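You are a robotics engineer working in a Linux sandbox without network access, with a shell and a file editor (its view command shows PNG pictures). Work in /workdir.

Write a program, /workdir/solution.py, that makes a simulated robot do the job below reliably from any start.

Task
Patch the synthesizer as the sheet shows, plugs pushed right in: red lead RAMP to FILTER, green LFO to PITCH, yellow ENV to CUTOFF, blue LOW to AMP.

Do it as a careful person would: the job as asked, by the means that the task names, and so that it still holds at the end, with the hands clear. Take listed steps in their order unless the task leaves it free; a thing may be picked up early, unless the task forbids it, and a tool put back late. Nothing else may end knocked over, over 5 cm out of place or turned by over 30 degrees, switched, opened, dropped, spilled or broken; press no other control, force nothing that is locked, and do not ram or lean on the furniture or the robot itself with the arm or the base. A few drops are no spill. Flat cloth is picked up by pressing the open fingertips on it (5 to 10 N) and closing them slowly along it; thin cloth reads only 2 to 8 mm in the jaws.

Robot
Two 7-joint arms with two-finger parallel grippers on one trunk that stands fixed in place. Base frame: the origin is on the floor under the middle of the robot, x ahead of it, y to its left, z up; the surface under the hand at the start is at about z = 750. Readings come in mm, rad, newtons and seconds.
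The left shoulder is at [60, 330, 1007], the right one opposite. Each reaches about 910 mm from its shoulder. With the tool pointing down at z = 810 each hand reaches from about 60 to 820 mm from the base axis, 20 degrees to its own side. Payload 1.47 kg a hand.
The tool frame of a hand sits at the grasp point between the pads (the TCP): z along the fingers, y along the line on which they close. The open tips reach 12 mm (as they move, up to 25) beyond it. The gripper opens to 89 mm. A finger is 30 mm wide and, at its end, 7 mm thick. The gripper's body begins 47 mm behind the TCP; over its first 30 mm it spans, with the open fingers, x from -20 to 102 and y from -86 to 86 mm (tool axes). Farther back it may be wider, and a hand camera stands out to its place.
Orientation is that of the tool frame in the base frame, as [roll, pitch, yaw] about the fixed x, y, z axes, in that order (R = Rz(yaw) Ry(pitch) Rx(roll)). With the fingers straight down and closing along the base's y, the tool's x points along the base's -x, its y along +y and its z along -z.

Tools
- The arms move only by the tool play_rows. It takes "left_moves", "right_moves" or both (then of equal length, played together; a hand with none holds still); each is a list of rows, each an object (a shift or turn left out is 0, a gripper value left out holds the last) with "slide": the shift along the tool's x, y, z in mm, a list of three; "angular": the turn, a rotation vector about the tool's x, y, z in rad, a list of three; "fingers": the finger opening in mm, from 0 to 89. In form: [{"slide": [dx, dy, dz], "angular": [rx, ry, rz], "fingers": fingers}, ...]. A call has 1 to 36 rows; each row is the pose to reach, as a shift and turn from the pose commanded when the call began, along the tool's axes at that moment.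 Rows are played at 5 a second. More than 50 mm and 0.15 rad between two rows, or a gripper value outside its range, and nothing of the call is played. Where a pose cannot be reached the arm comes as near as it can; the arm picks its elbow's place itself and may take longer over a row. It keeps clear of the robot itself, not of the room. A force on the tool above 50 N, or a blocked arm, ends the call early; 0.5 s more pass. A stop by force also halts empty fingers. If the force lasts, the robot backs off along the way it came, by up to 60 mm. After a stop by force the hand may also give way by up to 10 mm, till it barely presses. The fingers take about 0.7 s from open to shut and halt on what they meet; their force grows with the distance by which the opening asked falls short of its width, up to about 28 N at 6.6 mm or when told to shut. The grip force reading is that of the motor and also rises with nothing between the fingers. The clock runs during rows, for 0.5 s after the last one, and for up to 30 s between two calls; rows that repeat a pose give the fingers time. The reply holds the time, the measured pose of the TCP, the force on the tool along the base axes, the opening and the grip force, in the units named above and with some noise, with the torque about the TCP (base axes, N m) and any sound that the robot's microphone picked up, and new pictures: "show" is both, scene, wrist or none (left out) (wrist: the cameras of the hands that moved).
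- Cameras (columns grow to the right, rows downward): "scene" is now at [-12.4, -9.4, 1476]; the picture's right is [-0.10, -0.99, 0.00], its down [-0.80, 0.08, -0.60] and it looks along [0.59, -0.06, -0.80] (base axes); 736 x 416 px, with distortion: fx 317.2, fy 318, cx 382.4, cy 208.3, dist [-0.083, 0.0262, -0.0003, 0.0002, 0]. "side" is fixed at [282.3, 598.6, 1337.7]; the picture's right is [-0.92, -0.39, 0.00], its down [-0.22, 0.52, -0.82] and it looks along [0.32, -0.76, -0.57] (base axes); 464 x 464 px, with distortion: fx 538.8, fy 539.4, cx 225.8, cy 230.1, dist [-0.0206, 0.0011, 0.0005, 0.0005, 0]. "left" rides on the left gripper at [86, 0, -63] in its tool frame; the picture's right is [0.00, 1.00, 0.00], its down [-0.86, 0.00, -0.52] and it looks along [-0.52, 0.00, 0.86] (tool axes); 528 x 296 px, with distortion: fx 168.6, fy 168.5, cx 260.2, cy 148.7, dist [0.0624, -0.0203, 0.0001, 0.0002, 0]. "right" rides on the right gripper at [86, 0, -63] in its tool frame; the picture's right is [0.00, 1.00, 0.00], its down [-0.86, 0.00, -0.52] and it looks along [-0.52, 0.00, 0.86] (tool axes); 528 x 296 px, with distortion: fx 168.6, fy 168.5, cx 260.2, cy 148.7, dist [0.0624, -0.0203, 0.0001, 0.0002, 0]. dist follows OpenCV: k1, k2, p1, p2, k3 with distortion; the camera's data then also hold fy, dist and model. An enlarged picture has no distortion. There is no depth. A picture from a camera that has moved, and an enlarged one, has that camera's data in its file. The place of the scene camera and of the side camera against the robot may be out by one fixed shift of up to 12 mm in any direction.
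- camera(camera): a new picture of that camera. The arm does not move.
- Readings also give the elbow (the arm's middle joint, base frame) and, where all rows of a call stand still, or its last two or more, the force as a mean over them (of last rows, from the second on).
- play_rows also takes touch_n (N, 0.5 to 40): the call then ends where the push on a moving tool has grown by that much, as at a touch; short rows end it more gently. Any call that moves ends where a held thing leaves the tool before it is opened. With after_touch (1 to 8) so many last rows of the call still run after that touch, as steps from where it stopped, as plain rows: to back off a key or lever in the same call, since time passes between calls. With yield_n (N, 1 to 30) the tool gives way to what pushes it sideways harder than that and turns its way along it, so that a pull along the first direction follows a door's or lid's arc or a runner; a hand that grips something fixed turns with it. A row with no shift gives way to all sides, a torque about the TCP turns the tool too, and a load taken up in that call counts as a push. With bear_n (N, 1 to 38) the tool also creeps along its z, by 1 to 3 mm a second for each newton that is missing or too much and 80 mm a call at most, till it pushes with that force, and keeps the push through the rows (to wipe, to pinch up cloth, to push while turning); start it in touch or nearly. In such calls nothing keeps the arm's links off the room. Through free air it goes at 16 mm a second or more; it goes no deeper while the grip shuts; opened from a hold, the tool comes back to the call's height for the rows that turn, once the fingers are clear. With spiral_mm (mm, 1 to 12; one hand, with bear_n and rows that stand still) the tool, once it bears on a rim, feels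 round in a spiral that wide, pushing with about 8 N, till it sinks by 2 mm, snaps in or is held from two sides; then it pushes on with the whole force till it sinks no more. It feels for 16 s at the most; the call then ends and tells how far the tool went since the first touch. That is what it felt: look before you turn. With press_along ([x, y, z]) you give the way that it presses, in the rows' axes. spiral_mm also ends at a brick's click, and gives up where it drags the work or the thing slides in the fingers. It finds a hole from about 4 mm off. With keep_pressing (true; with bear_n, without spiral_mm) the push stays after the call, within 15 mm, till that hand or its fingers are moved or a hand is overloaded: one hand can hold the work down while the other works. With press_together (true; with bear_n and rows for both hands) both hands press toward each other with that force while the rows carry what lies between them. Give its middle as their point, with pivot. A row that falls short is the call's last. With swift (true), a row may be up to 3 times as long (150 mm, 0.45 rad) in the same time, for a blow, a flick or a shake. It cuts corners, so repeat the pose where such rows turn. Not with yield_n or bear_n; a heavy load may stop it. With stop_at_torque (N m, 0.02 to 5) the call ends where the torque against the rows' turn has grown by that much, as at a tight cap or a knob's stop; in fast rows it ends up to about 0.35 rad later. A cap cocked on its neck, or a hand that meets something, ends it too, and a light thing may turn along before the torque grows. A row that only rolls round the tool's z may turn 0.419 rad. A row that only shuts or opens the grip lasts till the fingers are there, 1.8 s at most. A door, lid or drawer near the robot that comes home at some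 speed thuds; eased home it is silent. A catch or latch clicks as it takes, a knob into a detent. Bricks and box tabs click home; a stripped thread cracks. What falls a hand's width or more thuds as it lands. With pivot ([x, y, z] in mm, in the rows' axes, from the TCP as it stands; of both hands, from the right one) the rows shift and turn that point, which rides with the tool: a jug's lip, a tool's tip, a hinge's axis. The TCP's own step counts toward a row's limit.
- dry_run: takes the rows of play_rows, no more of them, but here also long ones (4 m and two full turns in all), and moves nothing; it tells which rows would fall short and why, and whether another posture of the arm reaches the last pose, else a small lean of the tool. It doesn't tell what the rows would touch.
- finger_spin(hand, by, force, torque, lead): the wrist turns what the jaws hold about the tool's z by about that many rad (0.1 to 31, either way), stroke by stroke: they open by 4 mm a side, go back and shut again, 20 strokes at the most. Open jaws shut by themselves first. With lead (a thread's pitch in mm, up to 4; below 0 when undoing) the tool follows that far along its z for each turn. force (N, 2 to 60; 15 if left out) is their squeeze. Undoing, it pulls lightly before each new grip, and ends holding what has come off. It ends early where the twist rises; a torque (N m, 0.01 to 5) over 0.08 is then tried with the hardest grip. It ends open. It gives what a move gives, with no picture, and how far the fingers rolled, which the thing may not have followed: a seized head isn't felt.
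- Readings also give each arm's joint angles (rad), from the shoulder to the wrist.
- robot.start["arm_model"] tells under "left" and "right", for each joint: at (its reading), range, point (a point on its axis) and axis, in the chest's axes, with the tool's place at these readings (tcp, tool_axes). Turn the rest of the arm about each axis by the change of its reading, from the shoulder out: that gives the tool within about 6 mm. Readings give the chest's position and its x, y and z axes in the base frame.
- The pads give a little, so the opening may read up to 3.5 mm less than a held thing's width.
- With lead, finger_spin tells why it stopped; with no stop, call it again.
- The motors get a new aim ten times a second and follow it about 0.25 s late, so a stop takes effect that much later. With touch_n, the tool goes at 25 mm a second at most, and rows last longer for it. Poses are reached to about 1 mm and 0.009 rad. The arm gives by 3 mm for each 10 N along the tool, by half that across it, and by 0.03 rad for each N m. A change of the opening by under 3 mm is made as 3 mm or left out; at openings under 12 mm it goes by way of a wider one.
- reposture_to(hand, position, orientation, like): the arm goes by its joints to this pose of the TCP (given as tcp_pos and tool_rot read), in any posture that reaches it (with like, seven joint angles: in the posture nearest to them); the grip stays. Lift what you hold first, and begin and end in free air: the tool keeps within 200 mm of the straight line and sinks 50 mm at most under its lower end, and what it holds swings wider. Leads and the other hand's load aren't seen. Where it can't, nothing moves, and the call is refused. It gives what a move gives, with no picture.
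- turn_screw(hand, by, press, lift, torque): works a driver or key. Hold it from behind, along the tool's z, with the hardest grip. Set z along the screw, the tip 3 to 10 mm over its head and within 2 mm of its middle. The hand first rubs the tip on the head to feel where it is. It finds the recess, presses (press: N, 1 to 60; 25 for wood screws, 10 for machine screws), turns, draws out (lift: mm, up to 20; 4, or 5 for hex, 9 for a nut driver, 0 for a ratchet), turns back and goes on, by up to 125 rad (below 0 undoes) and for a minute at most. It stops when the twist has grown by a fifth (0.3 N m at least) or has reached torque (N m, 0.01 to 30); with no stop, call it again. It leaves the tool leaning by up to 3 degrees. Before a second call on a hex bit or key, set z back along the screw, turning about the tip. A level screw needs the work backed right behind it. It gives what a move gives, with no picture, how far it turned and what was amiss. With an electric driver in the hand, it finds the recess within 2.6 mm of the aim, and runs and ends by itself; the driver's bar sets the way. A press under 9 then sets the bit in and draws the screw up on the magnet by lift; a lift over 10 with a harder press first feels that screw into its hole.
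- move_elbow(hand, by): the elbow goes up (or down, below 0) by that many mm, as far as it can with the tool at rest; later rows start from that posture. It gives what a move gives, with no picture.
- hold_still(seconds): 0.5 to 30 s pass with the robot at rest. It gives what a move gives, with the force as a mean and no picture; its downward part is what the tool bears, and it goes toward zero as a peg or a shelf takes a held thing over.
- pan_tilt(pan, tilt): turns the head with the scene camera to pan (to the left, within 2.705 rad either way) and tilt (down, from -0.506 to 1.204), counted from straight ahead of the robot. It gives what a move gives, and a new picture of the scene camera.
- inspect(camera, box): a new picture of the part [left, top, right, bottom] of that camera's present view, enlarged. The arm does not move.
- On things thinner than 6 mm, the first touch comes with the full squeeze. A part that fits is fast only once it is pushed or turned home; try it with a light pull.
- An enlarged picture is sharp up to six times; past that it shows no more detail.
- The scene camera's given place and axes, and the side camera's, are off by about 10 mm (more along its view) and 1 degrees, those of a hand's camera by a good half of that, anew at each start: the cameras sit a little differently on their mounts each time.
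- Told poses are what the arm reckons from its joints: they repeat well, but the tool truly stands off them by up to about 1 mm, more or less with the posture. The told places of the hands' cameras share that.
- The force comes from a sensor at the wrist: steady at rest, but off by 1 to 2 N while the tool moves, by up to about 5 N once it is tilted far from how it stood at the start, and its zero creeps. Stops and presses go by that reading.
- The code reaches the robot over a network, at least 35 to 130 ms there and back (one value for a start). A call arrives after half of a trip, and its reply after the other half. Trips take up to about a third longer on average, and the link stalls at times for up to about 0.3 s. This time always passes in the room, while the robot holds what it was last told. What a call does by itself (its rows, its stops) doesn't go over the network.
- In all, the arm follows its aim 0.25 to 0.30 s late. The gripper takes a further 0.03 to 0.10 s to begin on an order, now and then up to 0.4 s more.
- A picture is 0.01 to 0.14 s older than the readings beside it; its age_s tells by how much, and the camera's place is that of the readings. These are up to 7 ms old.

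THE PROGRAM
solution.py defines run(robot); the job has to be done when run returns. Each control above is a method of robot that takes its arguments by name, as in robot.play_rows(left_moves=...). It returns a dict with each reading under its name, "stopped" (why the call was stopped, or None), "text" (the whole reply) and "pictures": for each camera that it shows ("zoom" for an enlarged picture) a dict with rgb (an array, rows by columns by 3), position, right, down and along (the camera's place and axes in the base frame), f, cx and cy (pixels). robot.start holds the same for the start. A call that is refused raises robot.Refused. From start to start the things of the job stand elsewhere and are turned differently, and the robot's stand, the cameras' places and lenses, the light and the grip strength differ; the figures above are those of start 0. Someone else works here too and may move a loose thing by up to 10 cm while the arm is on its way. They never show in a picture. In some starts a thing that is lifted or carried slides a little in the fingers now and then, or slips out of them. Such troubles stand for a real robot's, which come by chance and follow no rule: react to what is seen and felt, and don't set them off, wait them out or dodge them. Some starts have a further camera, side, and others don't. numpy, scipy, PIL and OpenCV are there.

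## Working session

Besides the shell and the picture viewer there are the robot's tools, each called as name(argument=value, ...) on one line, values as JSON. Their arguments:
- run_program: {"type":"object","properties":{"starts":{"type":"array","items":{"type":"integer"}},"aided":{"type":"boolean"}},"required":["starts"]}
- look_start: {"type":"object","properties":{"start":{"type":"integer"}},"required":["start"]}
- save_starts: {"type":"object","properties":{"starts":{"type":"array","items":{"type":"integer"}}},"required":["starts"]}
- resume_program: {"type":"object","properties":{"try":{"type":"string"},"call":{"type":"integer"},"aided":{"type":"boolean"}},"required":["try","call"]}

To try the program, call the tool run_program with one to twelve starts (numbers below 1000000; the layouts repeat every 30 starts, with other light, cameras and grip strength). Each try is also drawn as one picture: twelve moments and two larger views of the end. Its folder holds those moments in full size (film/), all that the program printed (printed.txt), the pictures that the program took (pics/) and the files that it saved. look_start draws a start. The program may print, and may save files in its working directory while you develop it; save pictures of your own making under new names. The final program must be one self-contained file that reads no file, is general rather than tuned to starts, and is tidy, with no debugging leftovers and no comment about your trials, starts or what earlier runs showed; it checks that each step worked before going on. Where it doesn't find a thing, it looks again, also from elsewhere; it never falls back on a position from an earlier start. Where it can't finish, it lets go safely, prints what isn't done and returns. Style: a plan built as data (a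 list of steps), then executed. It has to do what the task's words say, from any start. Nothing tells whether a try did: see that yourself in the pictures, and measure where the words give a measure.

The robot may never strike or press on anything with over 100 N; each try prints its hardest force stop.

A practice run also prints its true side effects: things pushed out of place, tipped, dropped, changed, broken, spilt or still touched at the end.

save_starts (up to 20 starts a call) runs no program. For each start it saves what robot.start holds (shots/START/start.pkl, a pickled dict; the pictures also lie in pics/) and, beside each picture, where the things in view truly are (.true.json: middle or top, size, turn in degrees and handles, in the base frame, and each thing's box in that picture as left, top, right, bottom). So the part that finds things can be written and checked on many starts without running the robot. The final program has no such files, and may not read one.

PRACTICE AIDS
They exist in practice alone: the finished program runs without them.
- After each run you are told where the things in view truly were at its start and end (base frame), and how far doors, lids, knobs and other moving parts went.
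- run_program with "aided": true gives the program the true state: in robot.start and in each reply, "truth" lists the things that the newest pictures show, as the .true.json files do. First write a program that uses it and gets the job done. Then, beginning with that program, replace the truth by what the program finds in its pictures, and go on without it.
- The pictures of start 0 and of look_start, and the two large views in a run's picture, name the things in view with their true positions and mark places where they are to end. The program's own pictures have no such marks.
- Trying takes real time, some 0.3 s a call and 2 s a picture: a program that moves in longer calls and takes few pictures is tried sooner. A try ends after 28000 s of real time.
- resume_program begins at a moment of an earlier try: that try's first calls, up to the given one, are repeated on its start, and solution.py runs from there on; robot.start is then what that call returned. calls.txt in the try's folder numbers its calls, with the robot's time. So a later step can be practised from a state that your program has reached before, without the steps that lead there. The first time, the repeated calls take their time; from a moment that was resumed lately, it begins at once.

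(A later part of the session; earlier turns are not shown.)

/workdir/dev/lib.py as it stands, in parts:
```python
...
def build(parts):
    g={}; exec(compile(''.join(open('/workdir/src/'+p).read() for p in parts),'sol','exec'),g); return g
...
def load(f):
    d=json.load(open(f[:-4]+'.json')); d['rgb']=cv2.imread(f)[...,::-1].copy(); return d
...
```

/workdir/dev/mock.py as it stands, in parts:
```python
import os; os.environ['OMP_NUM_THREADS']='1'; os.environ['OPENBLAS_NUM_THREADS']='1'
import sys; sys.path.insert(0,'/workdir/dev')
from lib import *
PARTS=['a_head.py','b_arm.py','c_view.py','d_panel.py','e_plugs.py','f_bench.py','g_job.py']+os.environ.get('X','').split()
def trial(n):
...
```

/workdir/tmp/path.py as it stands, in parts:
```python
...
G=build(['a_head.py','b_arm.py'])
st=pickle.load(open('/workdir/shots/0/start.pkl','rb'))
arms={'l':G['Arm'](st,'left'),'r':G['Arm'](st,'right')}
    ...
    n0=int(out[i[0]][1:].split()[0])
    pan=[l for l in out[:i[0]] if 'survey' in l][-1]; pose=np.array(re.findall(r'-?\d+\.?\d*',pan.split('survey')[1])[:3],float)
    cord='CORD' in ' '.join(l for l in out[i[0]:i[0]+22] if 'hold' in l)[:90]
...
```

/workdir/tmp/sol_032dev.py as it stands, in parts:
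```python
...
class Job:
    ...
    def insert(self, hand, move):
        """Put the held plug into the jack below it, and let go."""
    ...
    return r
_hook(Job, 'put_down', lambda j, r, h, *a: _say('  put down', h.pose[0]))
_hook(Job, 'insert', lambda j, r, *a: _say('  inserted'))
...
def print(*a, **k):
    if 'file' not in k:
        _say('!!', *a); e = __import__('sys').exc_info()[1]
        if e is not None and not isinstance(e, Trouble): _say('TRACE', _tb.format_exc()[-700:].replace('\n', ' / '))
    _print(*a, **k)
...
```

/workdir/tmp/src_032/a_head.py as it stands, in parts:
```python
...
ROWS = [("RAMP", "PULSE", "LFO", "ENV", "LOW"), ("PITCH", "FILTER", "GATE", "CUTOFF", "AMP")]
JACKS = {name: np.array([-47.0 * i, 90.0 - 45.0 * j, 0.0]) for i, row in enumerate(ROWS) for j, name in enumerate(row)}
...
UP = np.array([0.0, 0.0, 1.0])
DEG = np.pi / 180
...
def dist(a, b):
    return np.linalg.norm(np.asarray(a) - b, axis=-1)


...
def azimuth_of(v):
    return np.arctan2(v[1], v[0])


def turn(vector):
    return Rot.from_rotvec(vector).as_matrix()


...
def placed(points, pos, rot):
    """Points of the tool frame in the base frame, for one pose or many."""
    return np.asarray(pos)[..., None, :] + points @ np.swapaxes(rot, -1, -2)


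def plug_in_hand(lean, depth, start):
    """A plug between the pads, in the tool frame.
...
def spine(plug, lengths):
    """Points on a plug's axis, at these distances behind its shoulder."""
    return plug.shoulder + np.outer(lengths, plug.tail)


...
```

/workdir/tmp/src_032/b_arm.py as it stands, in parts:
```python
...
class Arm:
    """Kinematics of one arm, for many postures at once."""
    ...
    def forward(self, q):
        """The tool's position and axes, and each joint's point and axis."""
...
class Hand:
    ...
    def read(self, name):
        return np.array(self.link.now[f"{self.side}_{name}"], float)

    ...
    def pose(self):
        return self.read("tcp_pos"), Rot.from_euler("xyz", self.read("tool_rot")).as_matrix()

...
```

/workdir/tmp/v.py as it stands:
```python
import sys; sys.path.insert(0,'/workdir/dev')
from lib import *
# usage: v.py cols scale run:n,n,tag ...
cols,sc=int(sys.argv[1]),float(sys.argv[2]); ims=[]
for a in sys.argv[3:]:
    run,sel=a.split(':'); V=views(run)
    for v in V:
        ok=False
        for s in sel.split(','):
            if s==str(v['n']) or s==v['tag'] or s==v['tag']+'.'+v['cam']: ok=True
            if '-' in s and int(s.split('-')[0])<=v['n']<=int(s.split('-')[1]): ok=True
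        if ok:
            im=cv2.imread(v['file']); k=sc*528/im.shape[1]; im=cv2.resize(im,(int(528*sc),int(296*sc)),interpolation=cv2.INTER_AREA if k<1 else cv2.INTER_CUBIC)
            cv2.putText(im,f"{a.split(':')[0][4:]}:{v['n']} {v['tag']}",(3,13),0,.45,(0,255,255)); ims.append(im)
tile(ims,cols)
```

View /workdir/runs/032_start193/film.png

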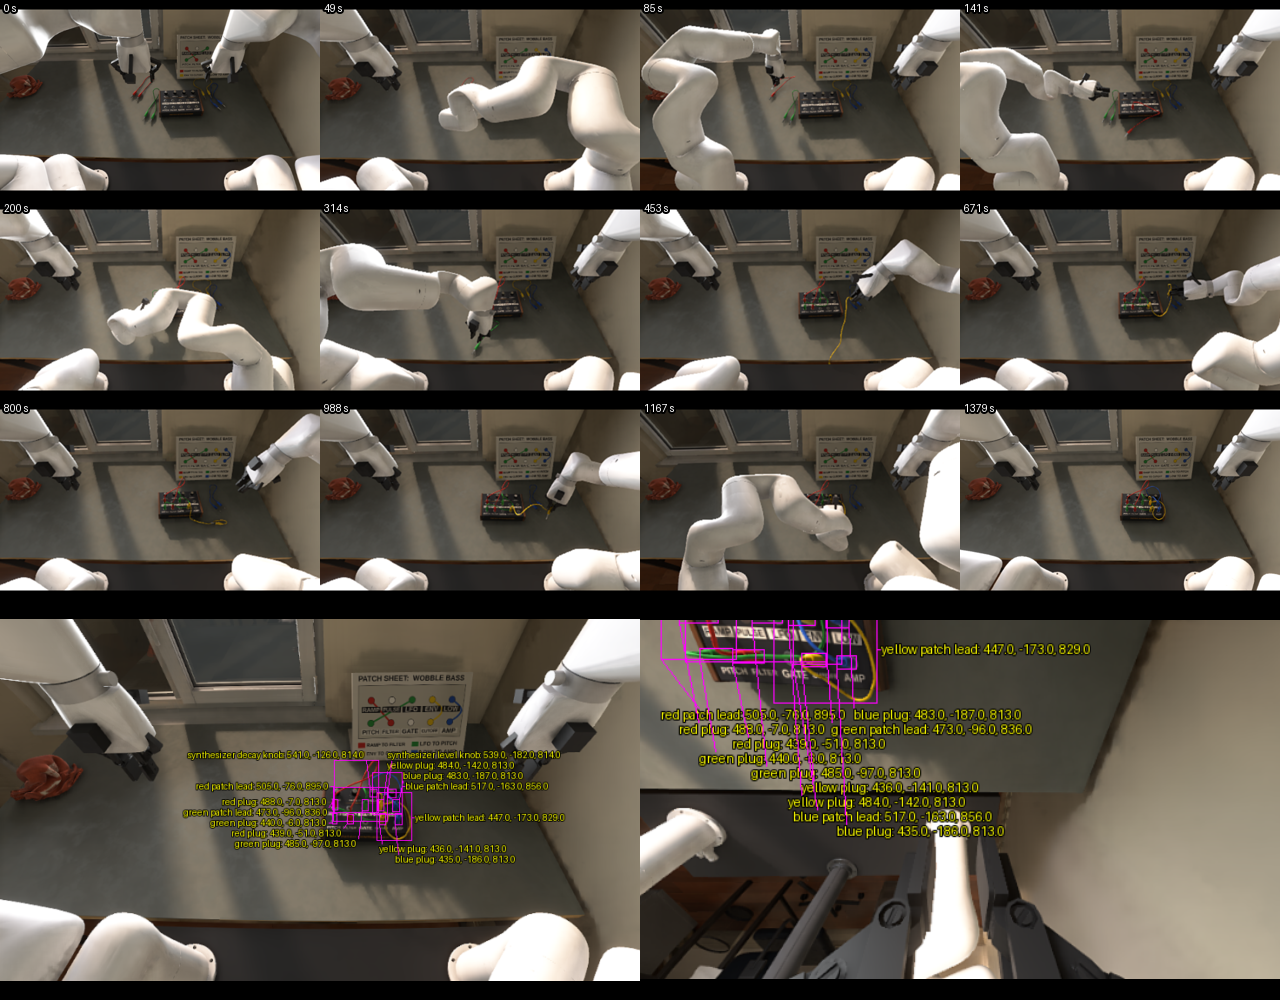

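```bash
cd /workdir; sed -n '/^\[221/,$p' runs/032_start193/out.txt | cut -c1-200 | sed -n '1,20p;75,110p'; awk '$1>=418 && $1<=436' runs/032_start193/calls.log | cut -c1-230; python3 tmp/v.py 4 0.75 032_193:219-243,290-320,401-436
```

```text
[221 507] survey [503.3 -80.6   2.7] 5 y171,-112,-0 b513,-351,35 b489,-318,36
[221 507] ==  yellow ENV CUTOFF
[221 507]   grasp left lean 15 (0.0, 28, 6.0) cost 4.8  [ 171.1 -111.9  756.4] [10. -0.  0.] err [10.6  0.1 63.4] tilt 6/90
[227 515] !! push a yellow plug into ENV: the hand's camera does not show the plug where it was seen
[232 527] survey [503.3 -80.7   2.7] 5 y175,-112,-1 b489,-318,36 b513,-351,36
[232 527] ==  yellow ENV CUTOFF
[232 527]   grasp right lean 21 (0.0, 28, 6.0) cost 6.1  [ 175.2 -111.7  756.3] [10.  -0.2 -0. ] err [14.7 -0.8 63.3] tilt 6/90
[238 534] !! push a yellow plug into ENV: the hand's camera does not show the plug where it was seen
[243 546] survey [503.3 -80.6   2.7] 5 y173,-112,-1 b489,-318,37 b513,-351,35
[243 546] ==  yellow ENV CUTOFF
[243 546]   no grasp
[250 568]   *  568.0 unplug play_rows r [461.6, -148.6, 872.4] F[-1.5, -1.2, -0.2] op 14.1 25.9 q[-0.5  0.5  0.4  2.2  1.1  1.4 -2.6] {'touch_n': 28.0} pop  
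[251 574]   UNPLUGGED right
[254 587]   raised 4.0  [ 331.9 -179.8 1209.6]
[259 598]   laid [271.6 -43.3 756.4]
[261 601]   carried az 98 [-0.5  0.4  0.3  2.2  1.2  1.5 -2.5]
[262 601]   swivel 1 0.83
[263 601]   jack [ 0.4 -0.   0. ]
[263 601]   hold err [ 0.6 -0.1  0.2] tilt 1/0 
[267 613]   hole True [-1.3  1.1 18.8]
[437 1013]   no grasp
[444 1034]   *  1034.4 unplug play_rows r [439.6, -160.6, 872.2] F[-0.9, -0.7, -0.2] op 14.1 26.2 q[-0.6  0.4  0.5  2.3  1.2  1.4 -2.7] {'touch_n': 28.0} pop  
[445 1040]   UNPLUGGED right
[448 1053]   raised 4.0  [ 305.4 -189.6 1208.9]
[453 1064]   laid [ 234.5 -167.3  756.4]
[455 1067]   carried az 98 [-0.9  0.3  0.7  2.3  1.1  1.4 -2.5]
[456 1067]   swivel 1 0.83
[457 1067]   jack [-0.1  0.1  0. ]
[457 1067]   hold err [-0.1  0.8 -0.8] tilt 0/0 CORD
[461 1079]   hole True [-0.1  1.7 18.1]
[463 1086]   *  1086.5 push_home play_rows r [438.2, -160.7, 828.3] F[-4.3, -4.2, 23.1] op 13.6 26.4 q[-0.8  0.7  0.6  2.3  1.   1.3 -2.7] {'touch_n': 28.0} snap  
[466 1097]   inserted
[471 1107] survey [485.6 -95.9  -1.3] 5 y289,-243,139 b489,-318,36 b513,-351,35
[471 1107] ==  yellow ENV CUTOFF
[471 1107]   grasp left lean 9 (0.0, 28, 6.0) cost 4.5  [ 288.7 -242.6  757. ] [-7.6  6.6 -0.1] err along/across/z [-4.3  2.3 -3.1] yaw -77 slope 12/-0
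[477 1115]   grasp left lean 15 (0.0, 28, 6.0) cost 9.2  [ 284.  -245.1  757. ] [-6.6  7.3  1.5] err along/across/z [ 0.2  1.5 -2.1] yaw -84 slope 12/9
[484 1128]   shut 14.1 26.0 err along/across/z [ 0.3  1.2 -2.4] yaw -84 slope 12/8 dz [0.3 0.2 0. ]
[485 1134] REFUSED reposture_to was refused: it found no way there; nothing moved
[489 1144]   carried az 0 [ 1.   0.4  0.1  2.  -1.8  1.1  2.4]
[490 1144]   swivel 0 0.8
[491 1144]   jack [ 0.8 -0.2  0. ]
[491 1144]   hold err [ 2.7  0.9 -1. ] tilt 3/0 
[495 1167]   hole True [-1.1 -1.1 17.4]
[496 1175]   *  1174.9 push_home play_rows l [464.1, -141.6, 828.5] F[0.8, -0.7, 2.3] op 13.6 26.2 q[ 1.1  0.7  0.1  1.9 -1.9  1.3  2.6] {'bear_n': 25.0} snap row 4 (left hand): it sank and bears agai
[499 1186]   inserted
[504 1192] survey [485.6 -95.9  -1.3] 6 b489,-318,36 b513,-351,35
[504 1192] ==  blue AMP LOW
[504 1192]   grasp right lean 9 (0.0, 28, 6.0) cost 0.2  [ 513.  -350.8  757.1] [8.2 5.8 0. ] err along/across/z [3.4 2.4 0.1] yaw -1 slope 0/0
[509 1198]   grasp right lean 9 (0.0, 28, 6.0) cost 4.3  [ 512.9 -352.7  756.4] [8.1 5.9 0.2] err along/across/z [ 2.2  1.1 -0.5] yaw 0 slope 0/1
[517 1213]   shut 14.1 25.9 err along/across/z [ 2.2  0.9 -0.4] yaw 0 slope 0/2 dz [ 0.3 -0.4  0.9]
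[521 1234]   raised 4.0  [ 500.1 -338.  1207.4]
[527 1248]   laid [273.5 -60.6 756.4]
[529 1251]   carried az 105 [-0.6  0.4  0.4  2.2  1.   1.6 -2.6]
[530 1251]   swivel 4 0.68
[531 1251]   jack [-0.2  0.2  0. ]
[531 1251]   hold err [ 0.8 -0.2  1.5] tilt 3/0 
418 961.0 close_on play_rows r [313.8, -64.9, 778.1] F[0.1, 1.4, 0.7] op 27.9 0.8 q[ 0.6  0.2  0.3  2.4 -0.3  0.8 -0.3] {'touch_n': 4.0}  stopped in row 11 (right hand): the force on the tool changed by as much as was asked; the c
419 962.0 close_on play_rows r [313.6, -65.8, 779.3] F[0.1, 1.4, 0.7] op 27.9 0.1 q[ 0.6  0.2  0.3  2.4 -0.3  0.8 -0.3]    
420 963.9 close_on play_rows r [314.0, -65.5, 781.8] F[-0.6, 0.4, 7.3] op 14.1 26.0 q[ 0.6  0.2  0.3  2.4 -0.3  0.9 -0.3]    
421 969.1 lift play_rows r [329.5, -72.5, 886.6] F[0.2, 1.6, 0.0] op 13.6 25.6 q[ 0.6 -0.   0.3  2.3 -0.2  1.1 -0.5] {'touch_n': 4.0}   
422 971.1 carry reposture_to r [219.7, -329.5, 953.9] F[3.5, 4.0, -0.7] op 13.6 26.4 q[ 0.  -0.7  0.1  2.7 -0.1  1.6 -1. ]    
423 973.8 carry reposture_to r [493.7, -260.5, 926.9] F[-0.8, -0.4, -0.3] op 13.6 25.9 q[-0.6  0.3  0.3  2.2  1.1  1.5 -2.5]    
424 974.7 carry play_rows r [493.5, -259.7, 927.1] F[-0.9, -0.3, -0.3] op 13.6 25.6 q[-0.6  0.3  0.3  2.2  1.1  1.5 -2.5]    
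425 977.5 carry play_rows r [503.3, -150.3, 926.2] F[-0.8, -0.5, -0.1] op 13.6 25.9 q[-0.5  0.2  0.4  2.3  1.3  1.3 -2.5]    
426 None aim inspect 
427 983.0 put_down play_rows r [494.9, -255.7, 955.3] F[-0.8, -0.3, -0.1] op 13.6 26.1 q[-0.6  0.2  0.3  2.2  1.1  1.5 -2.4] {'touch_n': 4.0}   
428 987.9 put_down reposture_to r [406.1, -341.8, 891.1] F[-0.2, 0.9, 0.3] op 13.6 25.9 q[-0.2 -0.1  0.1  2.4  0.2  1.1  0.4]    
429 988.8 put_down play_rows r [405.9, -341.6, 891.1] F[-0.1, 1.0, 0.3] op 13.6 25.5 q[-0.2 -0.1  0.1  2.4  0.2  1.1  0.4]    
430 992.0 put_down play_rows r [405.4, -341.3, 830.9] F[-0.2, 0.9, 0.4] op 13.6 25.7 q[-0.2 -0.   0.1  2.5  0.2  0.9  0.4] {'touch_n': 4.0}   
431 996.2 put_down play_rows r [408.4, -341.2, 787.8] F[1.3, 0.2, 5.7] op 3.5 24.1 q[-0.2  0.1  0.1  2.5  0.2  0.8  0.4] {'touch_n': 4.0}  stopped in row 18 (right hand): the force on the tool changed by as much as was asked; the 
432 998.5 take_stock play_rows r [408.3, -341.2, 788.2] F[-0.2, 0.7, 0.9] op 29.7 0.2 q[-0.2  0.1  0.1  2.5  0.2  0.8  0.4]    
433 1010.4 take_stock play_rows r [408.4, -342.2, 1063.1] F[-0.2, 0.8, 0.4] op 29.7 0.1 q[-0.2 -0.2  0.   2.   0.1  1.6  0.5] {'touch_n': 4.0}   
434 1011.9 take_stock reposture_to r [339.9, -344.8, 1130.0] F[0.1, 0.8, 0.4] op 29.7 0.1 q[-0.1 -0.6  0.   2.1  0.   1.6 -0.1]    
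435 1012.7 take_stock play_rows r [340.0, -344.9, 1129.9] F[0.1, 1.0, 0.3] op 29.7 0.0 q[-0.1 -0.6  0.   2.1  0.   1.6 -0.1]    
436 None survey inspect 
```

View /workdir/tmp/m.png

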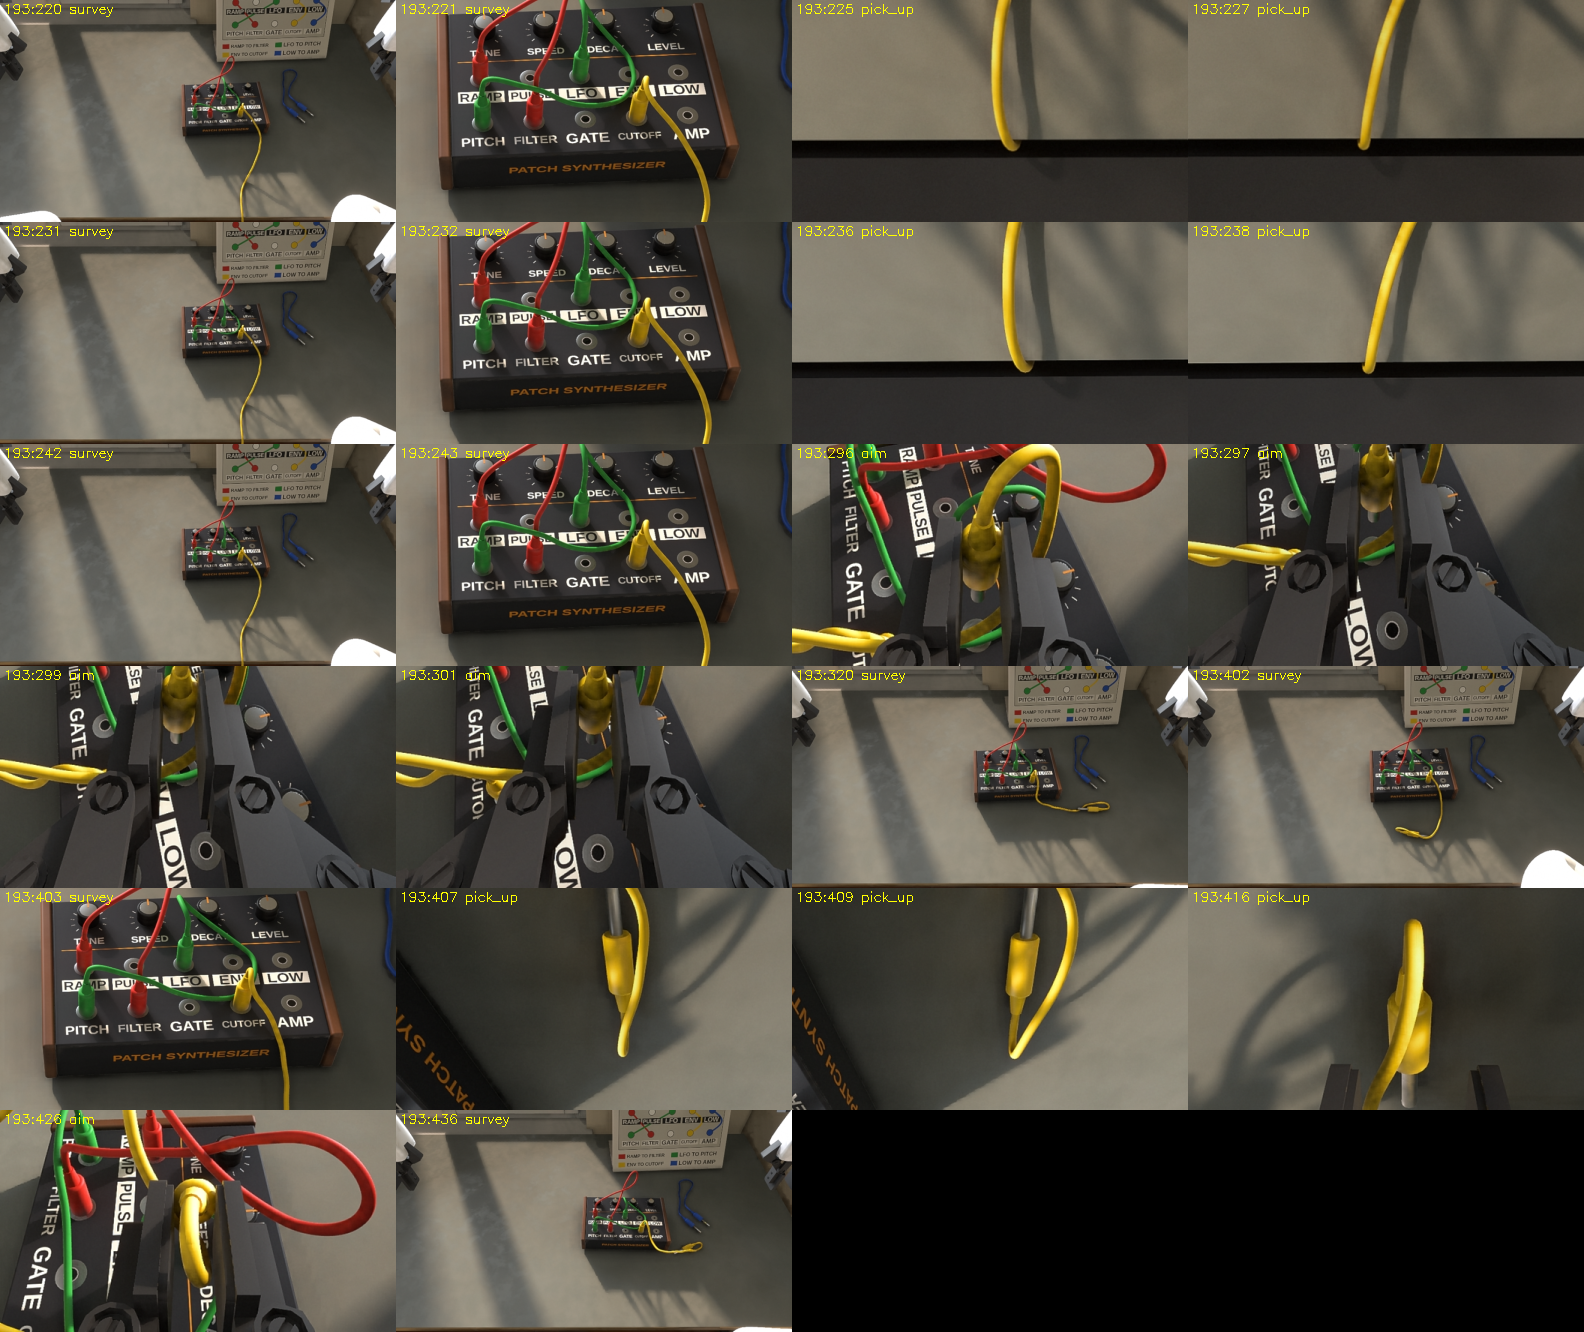

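```bash
cd /workdir; cat > tmp/pd.py <<'E'
import sys,re,glob; sys.path.insert(0,'/workdir/dev')
from lib import *
G=build(['a_head.py','b_arm.py']); globals().update(G)
st=pickle.load(open('/workdir/shots/0/start.pkl','rb'))
arms={'l':Arm(st,'left'),'r':Arm(st,'right')}
np.set_printoptions(precision=0,suppress=True,linewidth=220)
nums=lambda s:np.array(re.findall(r'-?\d+\.?\d*',s),float)
sel=[]
for d in sorted(glob.glob('/workdir/runs/02[5789]_start*')+glob.glob('/workdir/runs/03[12]_start*')):
    out=open(d+'/out.txt').read().split('\n'); L=open(d+'/calls.log').read().split('\n')
    for i,l in enumerate(out):
        if 'put down' not in l: continue
        n=int(l[1:].split()[0]); step=[x for x in out[:i] if '== ' in x][-1].split()[3:6]
        if step[1] not in ROWS[0]: continue
        sv=[x for x in out[:i] if 'survey' in x][-1]; pose=nums(sv.split('survey')[1])[:3]
        jack=np.array([*pose[:2],0])+turn(UP*pose[2]*DEG)@JACKS[step[2]]
        c=[x for x in L if x.startswith(f'{n} ')][0]; s=c.split()[4]; p=nums(c.split('[')[1].split(']')[0]); q=nums(c.split('q[')[1].split(']')[0])
        R=arms[s].forward(q)[1][0]; az=azimuth_of(R[:,0])/DEG; to=azimuth_of(jack-p)/DEG
        nx=[x for x in out[i:] if 'survey' in x][:1]; seen=[w for w in (nx[0].split()[6:] if nx else []) if w[0]==step[0][0]]
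        rest=[x for x in out[i+1:] if '!!' in x or 'inserted' in x or 'UNPL' in x][1:3]
        print(d.split('/')[-1].replace('_start','_'),n,step[1],s,'rel',(p-jack)[:2],f'd {dist(p[:2],jack[:2]):.0f} tail {az:.0f} to {to:.0f}',seen,[r.split(': ')[-1][-28:].strip() for r in rest][:1])
        sel.append(d.split('/')[-1].replace('_start','_')+':'+str(int(nx[0][1:].split()[0])-1))
print(' '.join(sel))
E
python3 tmp/pd.py
echo; for d in runs/032_start*; do grep -h ' carry ' $d/calls.log | awk -v d=${d##*start} '{ match($0,/F\[[^]]*\]/); s=substr($0,RSTART+2,RLENGTH-3); split(s,f,","); m=sqrt(f[1]^2+f[2]^2+f[3]^2); if (m>2.8) print d,$1,$4,$5,$6,$7,$8,m}'; done
```

```text
025_1 112 RAMP l rel [ 23. 194.] d 196 tail 4 to -97 ['r494,116,-47'] ['[144 314]   inserted']
025_10 220 LFO l rel [-179.  103.] d 206 tail -34 to -30 ['g249,48,37', 'g328,189,-15'] ['[258 596]   inserted']
025_13 226 LFO r rel [-175.  -82.] d 194 tail 37 to 25 ['g258,-78,-4'] ['[257 567]   inserted']
025_13 334 ENV r rel [-184.  134.] d 227 tail 30 to -36 ['y288,22,-142'] ['[368 846]   inserted']
025_15 136 RAMP l rel [-56. 212.] d 220 tail 36 to -75 ['r557,169,-16'] ['[173 366]   inserted']
025_21 677 LOW r rel [   3. -184.] d 184 tail 44 to 91 ['b603,-213,44'] ['w the plug where it was seen']
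025_24 94 RAMP r rel [-199.  144.] d 246 tail -32 to -36 ['r350,68,-40'] ['[157 318]   inserted']
025_24 125 RAMP r rel [ 17. 195.] d 196 tail 3 to -95 ['r538,120,-11'] ['[157 318]   inserted']
025_24 421 ENV r rel [ -55. -224.] d 230 tail 38 to 76 ['y464,-392,48'] ['has turned between the pads']
025_24 450 ENV r rel [ -56. -223.] d 230 tail 34 to 76 ['y470,-378,70'] ['w plug did not snap into ENV']
025_24 491 ENV r rel [ -97. -175.] d 200 tail -43 to 61 ['y451,-335,15'] ['w plug did not snap into ENV']
025_24 540 ENV r rel [-180.  137.] d 227 tail 36 to -37 ['y347,-37,-4'] ['[570 1225]   inserted']
025_24 683 LOW r rel [  19. -178.] d 179 tail 35 to 96 ['b549,-393,46'] ['[715 1543]   inserted']
025_5 200 LFO l rel [-197. -123.] d 232 tail 35 to 32 ['g430,-21,40'] ['[232 540]   inserted']
025_7 255 LFO l rel [-181.  -45.] d 186 tail 43 to 14 ['g323,9,15'] ['[285 647]   inserted']
025_8 416 ENV r rel [   5. -193.] d 193 tail -6 to 91 ['y420,-100,-25'] ['[464 1046]   inserted']
027_40 181 LFO l rel [-175. -146.] d 228 tail 33 to 40 ['g460,15,96'] ['[217 483]   UNPLUGGED left']
027_40 348 ENV r rel [-181.    8.] d 182 tail 29 to -3 ['y321,-75,42'] ['[401 906]   inserted']
027_51 427 LOW r rel [   1. -224.] d 224 tail 41 to 90 [] ['[460 1017]   inserted']
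027_54 97 RAMP r rel [-200.  144.] d 246 tail -33 to -36 ['r336,73,-52'] ['[182 406]   inserted']
028_50 190 LFO l rel [-185. -114.] d 217 tail 38 to 32 ['g292,-80,66'] ['[242 511]   inserted']
028_58 527 LFO l rel [ -92. -182.] d 204 tail 37 to 63 ['g337,-162,43'] ['[567 1366]   inserted']
028_58 719 LOW r rel [  99. -178.] d 204 tail -3 to 119 ['b658,-215,140'] ['[751 1790]   inserted']
028_60 187 LFO l rel [-182. -159.] d 241 tail 35 to 41 ['g313,-158,27'] ['[219 493]   inserted']
029_88 358 LOW r rel [  24. -177.] d 179 tail 35 to 98 ['b593,-321,56'] ['[389 917]   inserted']
031_150 139 RAMP l rel [-64. 209.] d 219 tail 33 to -73 ['r410,129,-3'] ['[172 375]   inserted']
031_150 270 LFO l rel [-177.  -70.] d 190 tail -34 to 22 ['g282,-55,-51'] ['0 /workdir/runs/031_start150']
031_150 326 LFO l rel [-177. -155.] d 236 tail 37 to 41 ['g287,-151,-20'] ['0 /workdir/runs/031_start150']
031_150 362 LFO l rel [-178. -155.] d 237 tail 33 to 41 ['g288,-151,-24'] ['0 /workdir/runs/031_start150']
031_189 174 LFO l rel [-185. -105.] d 213 tail 33 to 30 ['g348,47,48'] ['0 /workdir/runs/031_start189']
032_193 316 ENV r rel [ -50. -214.] d 220 tail -31 to 77 ['y387,-294,-84'] ['the fingers missed the cord']
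032_203 339 LOW r rel [   9. -175.] d 175 tail 30 to 93 ['b560,-358,45'] ['[370 883]   inserted']
025_1:116 025_10:224 025_13:230 025_13:338 025_15:140 025_21:681 025_24:98 025_24:129 025_24:425 025_24:454 025_24:495 025_24:544 025_24:687 025_5:204 025_7:259 025_8:420 027_40:188 027_40:352 027_51:431 027_54:101 028_50:194 028_58:531 028_58:723 028_60:191 029_88:362 031_150:143 031_150:274 031_150:330 031_150:366 031_189:178 032_193:320 032_203:343

193 422 reposture_to r [219.7, -329.5, 953.9] 5.36097
198 174 reposture_to l [334.0, 4.3, 868.9] 4.40114
198 175 reposture_to l [484.6, -32.7, 926.2] 5.07642
198 176 play_rows l [484.6, -32.4, 926.4] 5.03686
198 177 play_rows l [588.1, 6.1, 926.7] 4.90102
198 247 reposture_to l [441.3, -89.8, 958.6] 4.31045
198 248 reposture_to l [473.4, -27.3, 930.2] 4.08901
198 249 play_rows l [473.5, -27.7, 930.2] 3.88458
198 250 play_rows l [583.3, -29.9, 930.8] 4.10488
200 90 reposture_to r [494.1, 12.9, 1066.7] 4.42154
200 91 reposture_to r [518.2, 64.1, 925.3] 7.29109
200 92 play_rows r [518.2, 64.0, 925.6] 7.2374
200 202 reposture_to r [487.7, -108.4, 927.0] 4.34741
200 203 play_rows r [487.9, -108.5, 927.0] 4.39431
200 233 reposture_to r [220.1, -164.5, 1030.5] 4.54423
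200 234 reposture_to r [361.3, -149.1, 988.5] 4.68828
200 235 reposture_to r [495.7, -211.4, 926.0] 3.90256
200 236 play_rows r [495.5, -211.2, 926.1] 3.82361
200 237 play_rows r [525.0, -105.2, 926.1] 4.17852
200 275 reposture_to r [489.1, -150.9, 929.2] 4.5288
200 276 play_rows r [488.9, -151.1, 929.0] 4.59783
200 307 reposture_to r [250.8, -143.3, 1014.8] 4.7613
200 308 reposture_to r [511.9, -261.4, 928.7] 3.9724
200 309 play_rows r [512.0, -261.3, 928.6] 4.29535
200 310 play_rows r [526.5, -151.5, 928.7] 4.36578
201 199 reposture_to r [606.0, -44.4, 925.4] 5.59821
201 200 play_rows r [606.3, -44.9, 925.7] 5.95399
201 228 reposture_to r [617.1, -150.0, 926.3] 5.98247
201 229 play_rows r [617.0, -150.0, 926.1] 5.91439
201 230 play_rows r [645.6, -44.0, 925.7] 6.12781
201 301 reposture_to r [605.9, -88.6, 926.1] 6.42962
201 302 play_rows r [605.9, -88.9, 926.2] 6.23298
201 334 reposture_to r [603.7, -89.8, 926.0] 6.97209
201 335 play_rows r [603.4, -89.8, 926.0] 6.3914
201 365 reposture_to r [556.2, -302.6, 1090.7] 3.18904
201 366 reposture_to r [615.2, -195.3, 926.1] 6.28808
201 367 play_rows r [615.1, -195.7, 926.1] 6.59545
201 368 play_rows r [644.8, -89.5, 926.5] 6.57115
202 165 reposture_to l [416.1, -65.4, 928.2] 4.39659
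202 166 play_rows l [416.1, -65.6, 929.0] 4.18808
202 167 play_rows l [521.1, -31.7, 928.2] 4.24617
203 215 reposture_to r [568.3, -199.4, 926.4] 3.19687
203 216 play_rows r [568.3, -199.4, 926.7] 2.92233
203 248 reposture_to r [575.3, -302.9, 926.5] 3.937
203 249 play_rows r [575.4, -302.8, 926.7] 3.77757
203 250 play_rows r [608.6, -197.0, 925.5] 3.92301
203 288 reposture_to r [567.5, -242.8, 926.9] 3.30454
203 289 play_rows r [567.4, -242.7, 927.0] 3.2218
203 320 reposture_to r [590.2, -354.8, 927.5] 3.71349
203 321 play_rows r [590.0, -354.7, 927.1] 3.68375
203 322 play_rows r [608.6, -245.8, 925.9] 3.86135
203 359 reposture_to r [590.6, -351.5, 927.0] 3.73898
203 360 play_rows r [590.3, -351.6, 927.1] 3.83797
203 361 play_rows r [608.4, -243.4, 927.6] 4.00625
```

```bash
cd /workdir; cat > tmp/teth.py <<'E'
import sys,re,glob; sys.path.insert(0,'/workdir/dev')
from lib import *
G=build(['a_head.py','b_arm.py']); globals().update(G)
st=pickle.load(open('/workdir/shots/0/start.pkl','rb'))
arms={'l':Arm(st,'left'),'r':Arm(st,'right')}
nums=lambda s:np.array(re.findall(r'-?\d+\.?\d*',s),float)
def ref(arm,q,p):
    for _ in range(6):
        P,R,pts,ax=arm.forward(q); J=np.cross(ax[0],P[0]-pts[0]).T
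        q=q+np.linalg.pinv(J)@(p-P[0])
    return q
for pat in sys.argv[1:]:
  res={}
  for d in sorted(glob.glob('/workdir/runs/'+pat+'_start*')):
    out=open(d+'/out.txt').read().split('\n'); L=open(d+'/calls.log').read().split('\n')
    for i,l in enumerate(out):
        if 'carried az' not in l: continue
        n=int(l[1:].split()[0]); k=max(j for j in range(i) if '== ' in out[j]); step=out[k].split()[3:6]
        if step[1] not in ROWS[0] or any('UNPL' in x for x in out[k:i]): continue
        sv=[x for x in out[:i] if 'survey' in x][-1]; pose=nums(sv.split('survey')[1])[:3]
        lean=float([x for x in out[:i] if ' lean ' in x][-1].split('lean')[1].split()[0])
        boot=np.array([*pose[:2],849])+turn(UP*pose[2]*DEG)@JACKS[step[2]]
        j=[j for j,x in enumerate(L) if x.startswith(f'{n} ')][0]; seq=[]
        while ' carry ' in L[j]: seq.insert(0,L[j]); j-=1
        seq=[L[j]]+[x for x in seq if 'reposture' in x]; s=seq[0].split()[4]
        Q=[ref(arms[s],nums(c.split('q[')[1].split(']')[0]),nums(c.split('[')[1].split(']')[0])) for c in seq]
        qs=np.vstack([np.linspace(a,b,20) for a,b in zip(Q,Q[1:])]); P,R,_,_=arms[s].forward(qs)
        b=placed(spine(plug_in_hand(lean*DEG,6,5),[43]),P,R)[:,0]; dd=dist(b,boot)
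        res.setdefault(step[1],[]).append(f"{d.split('start')[-1]}:{dd[0]:.0f}>{dd.max():.0f}"+'v'*(len(Q)>2))
  for k,v in res.items(): print(pat,k,*v)
E
python3 tmp/teth.py 029 032
```

```text
029 RAMP 111:98>191v 118:101>228v 88:94>316v
029 LFO 111:99>208v 118:118>282v 88:131>237v
029 ENV 111:137>313v 118:93>296v 88:127>188v
029 LOW 111:68>269v 118:139>255v 88:76>244v 88:145>187v
032 RAMP 192:158>230v 193:82>178v 194:134>261v 195:133>255v 196:180>180v 197:151>173v 198:106>151v 199:129>263v 200:142>225v 201:99>233v 202:140>279v 203:154>199v
032 LFO 192:149>212v 193:167>302v 194:144>224v 195:125>243v 196:144>201v 197:118>259v 198:94>232v 199:137>164v 200:147>273v 201:99>301v 202:144>243v 203:107>242v
032 ENV 192:101>261v 193:198>205v 193:146>313v 193:177>177v 194:89>271v 195:146>231v 196:84>327v 197:127>313v 198:54>164v 199:137>188v 200:117>339v 201:84>144 202:152>250v 203:134>310v
032 LOW 192:126>240v 193:124>156v 194:136>279v 195:134>323v 196:96>343v 197:174>315v 198:151>296v 199:164>230v 200:159>283v 201:79>321v 202:185>200v 203:53>361v 203:92>238v
```

```bash
cd /workdir; grep -n "" runs/032_start196/out.txt | sed -n '5,26p' | cut -c1-190; awk '$1>=62 && $1<=69' runs/032_start197/calls.log | cut -c1-260;  awk '$1>=326 && $1<=333' runs/032_start203/calls.log | cut -c1-260; python3 tmp/v.py 4 0.75 032_196:60-68 032_197:61-63,77,362-380 032_203:325-326,343 032_201:316-317
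```

```text
5:[36 56] survey [631.7 -28.    8.3] 0 r731,299,-37 r706,267,-38 g653,185,-16 g643,147,-20 y627,-239,1 y627,-202,11 b478,-275,15 b490,-314,14
6:[36 56] ==  red FILTER RAMP
7:[36 56]   grasp left lean 3 (0.0, 28, 6.0) cost 0.8  [706.1 266.8 756.9] [ 7.9 -6.1 -0. ] err along/across/z [ 3.  -1.7 -0.2] yaw 0 slope 0/-0
8:[41 64]   grasp left lean 3 (0.0, 28, 6.0) cost 4.7  [703.9 269.8 756.7] [ 7.8 -6.2  0. ] err along/across/z [-0.7 -0.9 -0.3] yaw -0 slope 0/0
9:[49 78]   shut 14.1 27.8 err along/across/z [-0.4 -1.  -0.4] yaw -0 slope 0/0 dz [-0.3 -0.4  0.4]
10:[53 99]   raised 4.0  [ 700.   257.6 1209.3]
11:[58 110]   laid [414.2 132.1 756.8]
12:[60 114]   carried az 22 [ 0.5  0.8  0.7  1.8 -1.9  1.8  2.4]
13:[61 114]   swivel 4 0.85
14:[62 114]   jack None
15:[64 115]   jack None
16:[66 116]   jack None
17:[73 132]   put down [397.2 -12.7 778.2]
18:[73 132] !! push a red plug into FILTER: the FILTER jack is not where it was
19:[78 143] survey [631.7 -28.    8.3] 0 r362,-20,45 r392,111,-32 g654,184,-16 g643,146,-18 y627,-239,1 y627,-201,10 b490,-314,13 b478,-275,18
20:[78 143] ==  red FILTER RAMP
21:[78 143]   grasp left lean 9 (0.0, 28, 6.0) cost 0.1  [391.6 111.3 756.6] [ 8.4 -5.4  0. ] err along/across/z [ 3.4 -2.7 -0.4] yaw 5 slope 0/0
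22:[83 149]   grasp left lean 9 (0.0, 28, 6.0) cost 4.0  [389.4 115.7 756.7] [ 7.9 -6.1  0. ] err along/across/z [-1.  -1.1 -0.3] yaw -0 slope 0/0
23:[91 163]   shut 14.1 28.0 err along/across/z [-0.7 -1.2 -0.4] yaw -1 slope 0/0 dz [0.2 0.3 0.7]
24:[95 184]   raised 4.0  [ 378.9  120.6 1206.2]
25:[100 194]   laid [375.8 -20.  756.8]
26:[102 197]   carried az -90 [ 0.4  0.5 -0.2  2.   1.8  1.3 -2.5]
62 None aim inspect 
63 119.1 insert play_rows l [633.2, -11.8, 873.2] F[-0.2, -0.1, -0.4] op 14.0 28.1 q[ 0.3  0.7 -0.   1.8  1.8  1.2 -2.5] {'touch_n': 6.0}   
64 120.4 find_hole play_rows l [633.5, -11.2, 866.3] F[-0.2, -0.2, -0.2] op 14.0 27.5 q[ 0.2  0.7 -0.   1.7  1.8  1.2 -2.5] {'touch_n': 4.0}   
65 123.8 find_hole play_rows l [633.1, -11.1, 857.4] F[0.0, 0.5, 0.0] op 14.0 28.2 q[ 0.2  0.8 -0.   1.7  1.8  1.2 -2.5] {'touch_n': 3.0}  stopped in row 14 (left hand): the force on the tool changed by as much as was asked; the commanded pose now l 
66 132.7 find_hole play_rows l [634.3, -9.5, 843.2] F[0.1, -0.5, 1.4] op 14.0 27.8 q[ 0.2  0.8 -0.   1.7  1.8  1.3 -2.5] {'bear_n': 4.0}  stopped in row 4 (left hand): it sank and bears again, or is held from two sides; the commanded pose is now th [[1.0, 1.2,
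67 137.6 push_home play_rows l [634.2, -10.0, 831.2] F[-4.6, 2.6, 12.1] op 14.0 27.6 q[ 0.2  0.9 -0.   1.7  1.8  1.3 -2.5] {'touch_n': 28.0}   
68 140.7 insert play_rows l [635.1, -9.8, 862.8] F[0.0, -0.2, -0.3] op 13.6 28.2 q[ 0.2  0.8 -0.   1.7  1.8  1.3 -2.5]    
69 142.1 insert play_rows l [633.2, -11.7, 941.6] F[0.2, -0.2, -0.6] op 13.6 28.0 q[ 0.2  0.6  0.   1.8  1.7  1.2 -2.4]    
326 754.4 find_hole play_rows r [608.4, -246.7, 866.3] F[1.1, -2.5, 2.2] op 13.9 27.6 q[-0.9  0.9  0.8  1.9  1.   1.1 -2.4] {'touch_n': 4.0}   
327 757.3 find_hole play_rows r [609.0, -246.3, 859.0] F[2.0, -2.2, 2.5] op 13.9 27.9 q[-0.9  0.9  0.8  1.9  1.   1.1 -2.4] {'touch_n': 3.0}  stopped in row 11 (right hand): the force on the tool changed by as much as was asked; the commanded pose now  
328 775.3 find_hole play_rows r [609.1, -243.8, 849.3] F[3.4, -3.7, 3.9] op 13.6 28.1 q[-0.9  0.9  0.8  1.9  1.   1.1 -2.4] {'bear_n': 4.0}   [[0.0, 3.5, -2.3]]
329 782.3 push_home play_rows r [608.6, -244.3, 846.3] F[1.8, -3.6, 1.3] op 13.6 28.0 q[-0.9  0.9  0.8  1.9  0.9  1.1 -2.4] {'bear_n': 25.0}  stopped in row 4 (right hand): it sank and bears again, or is held from two sides; the commanded pose is now t [[-0.3,
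330 787.8 push_home play_rows r [609.2, -245.3, 831.2] F[-3.2, -8.0, 15.0] op 13.6 27.8 q[-0.9  1.   0.8  1.8  0.9  1.1 -2.4] {'touch_n': 28.0}   
331 790.8 insert play_rows r [608.7, -243.7, 864.9] F[1.0, -2.6, 2.2] op 13.6 27.6 q[-0.9  0.9  0.8  1.9  1.   1.1 -2.4]    
332 792.2 insert play_rows r [608.9, -246.3, 941.4] F[1.1, -2.7, 2.3] op 13.6 27.9 q[-1.   0.7  0.9  1.9  1.   1.2 -2.3]    
333 797.5 put_down play_rows r [589.9, -353.7, 957.9] F[1.2, -2.7, 1.8] op 13.6 27.9 q[-1.1  0.7  0.8  1.8  0.9  1.4 -2.2] {'touch_n': 4.0}   
```

View /workdir/tmp/m.png

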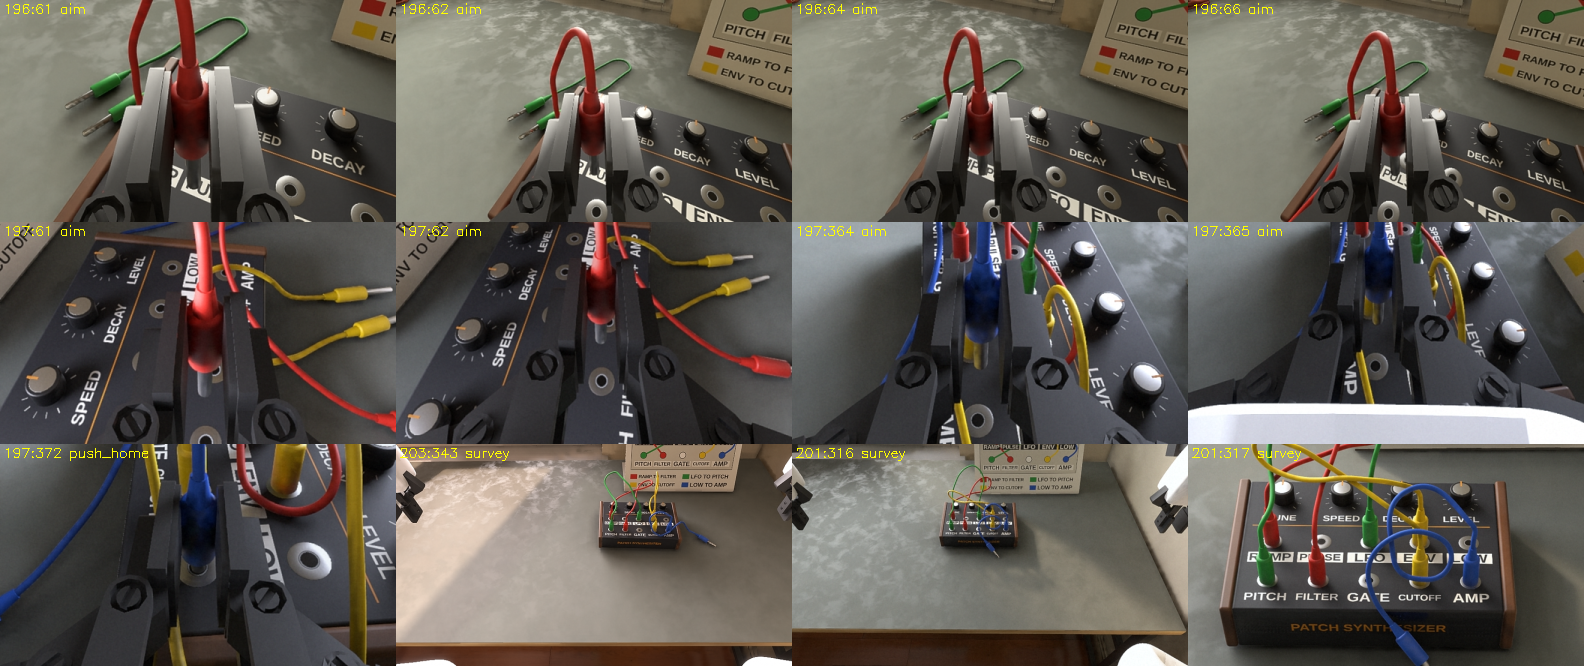

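```bash
cd /workdir; grep -n -E '^(66|67)\b' runs/032_start197/calls.txt | cut -c1-400; ls runs/032_start197 | head -20; for d in runs/032_start*; do grep -h "push_home play_rows.*touch_n': 28" $d/calls.log | sed -E 's/op ([0-9.]+) ([0-9.]+) q\[[^]]*\]/g\2/; s/push_home play_rows//; s/\{[^}]*\}//; s/stopped in row ([0-9]+).*/STOP/' | awk -v d=${d##*start} '{print d,$1,$3,$6,$7,$8,$9,$10,$11,$12}'; done | column -c 200
```

```text
66:66 132.7 s play_rows
67:67 137.6 s play_rows
calls.log
calls.txt
film
film.png
out.txt
pics
printed.txt
solution.py
views.pklbash: column: command not found
```

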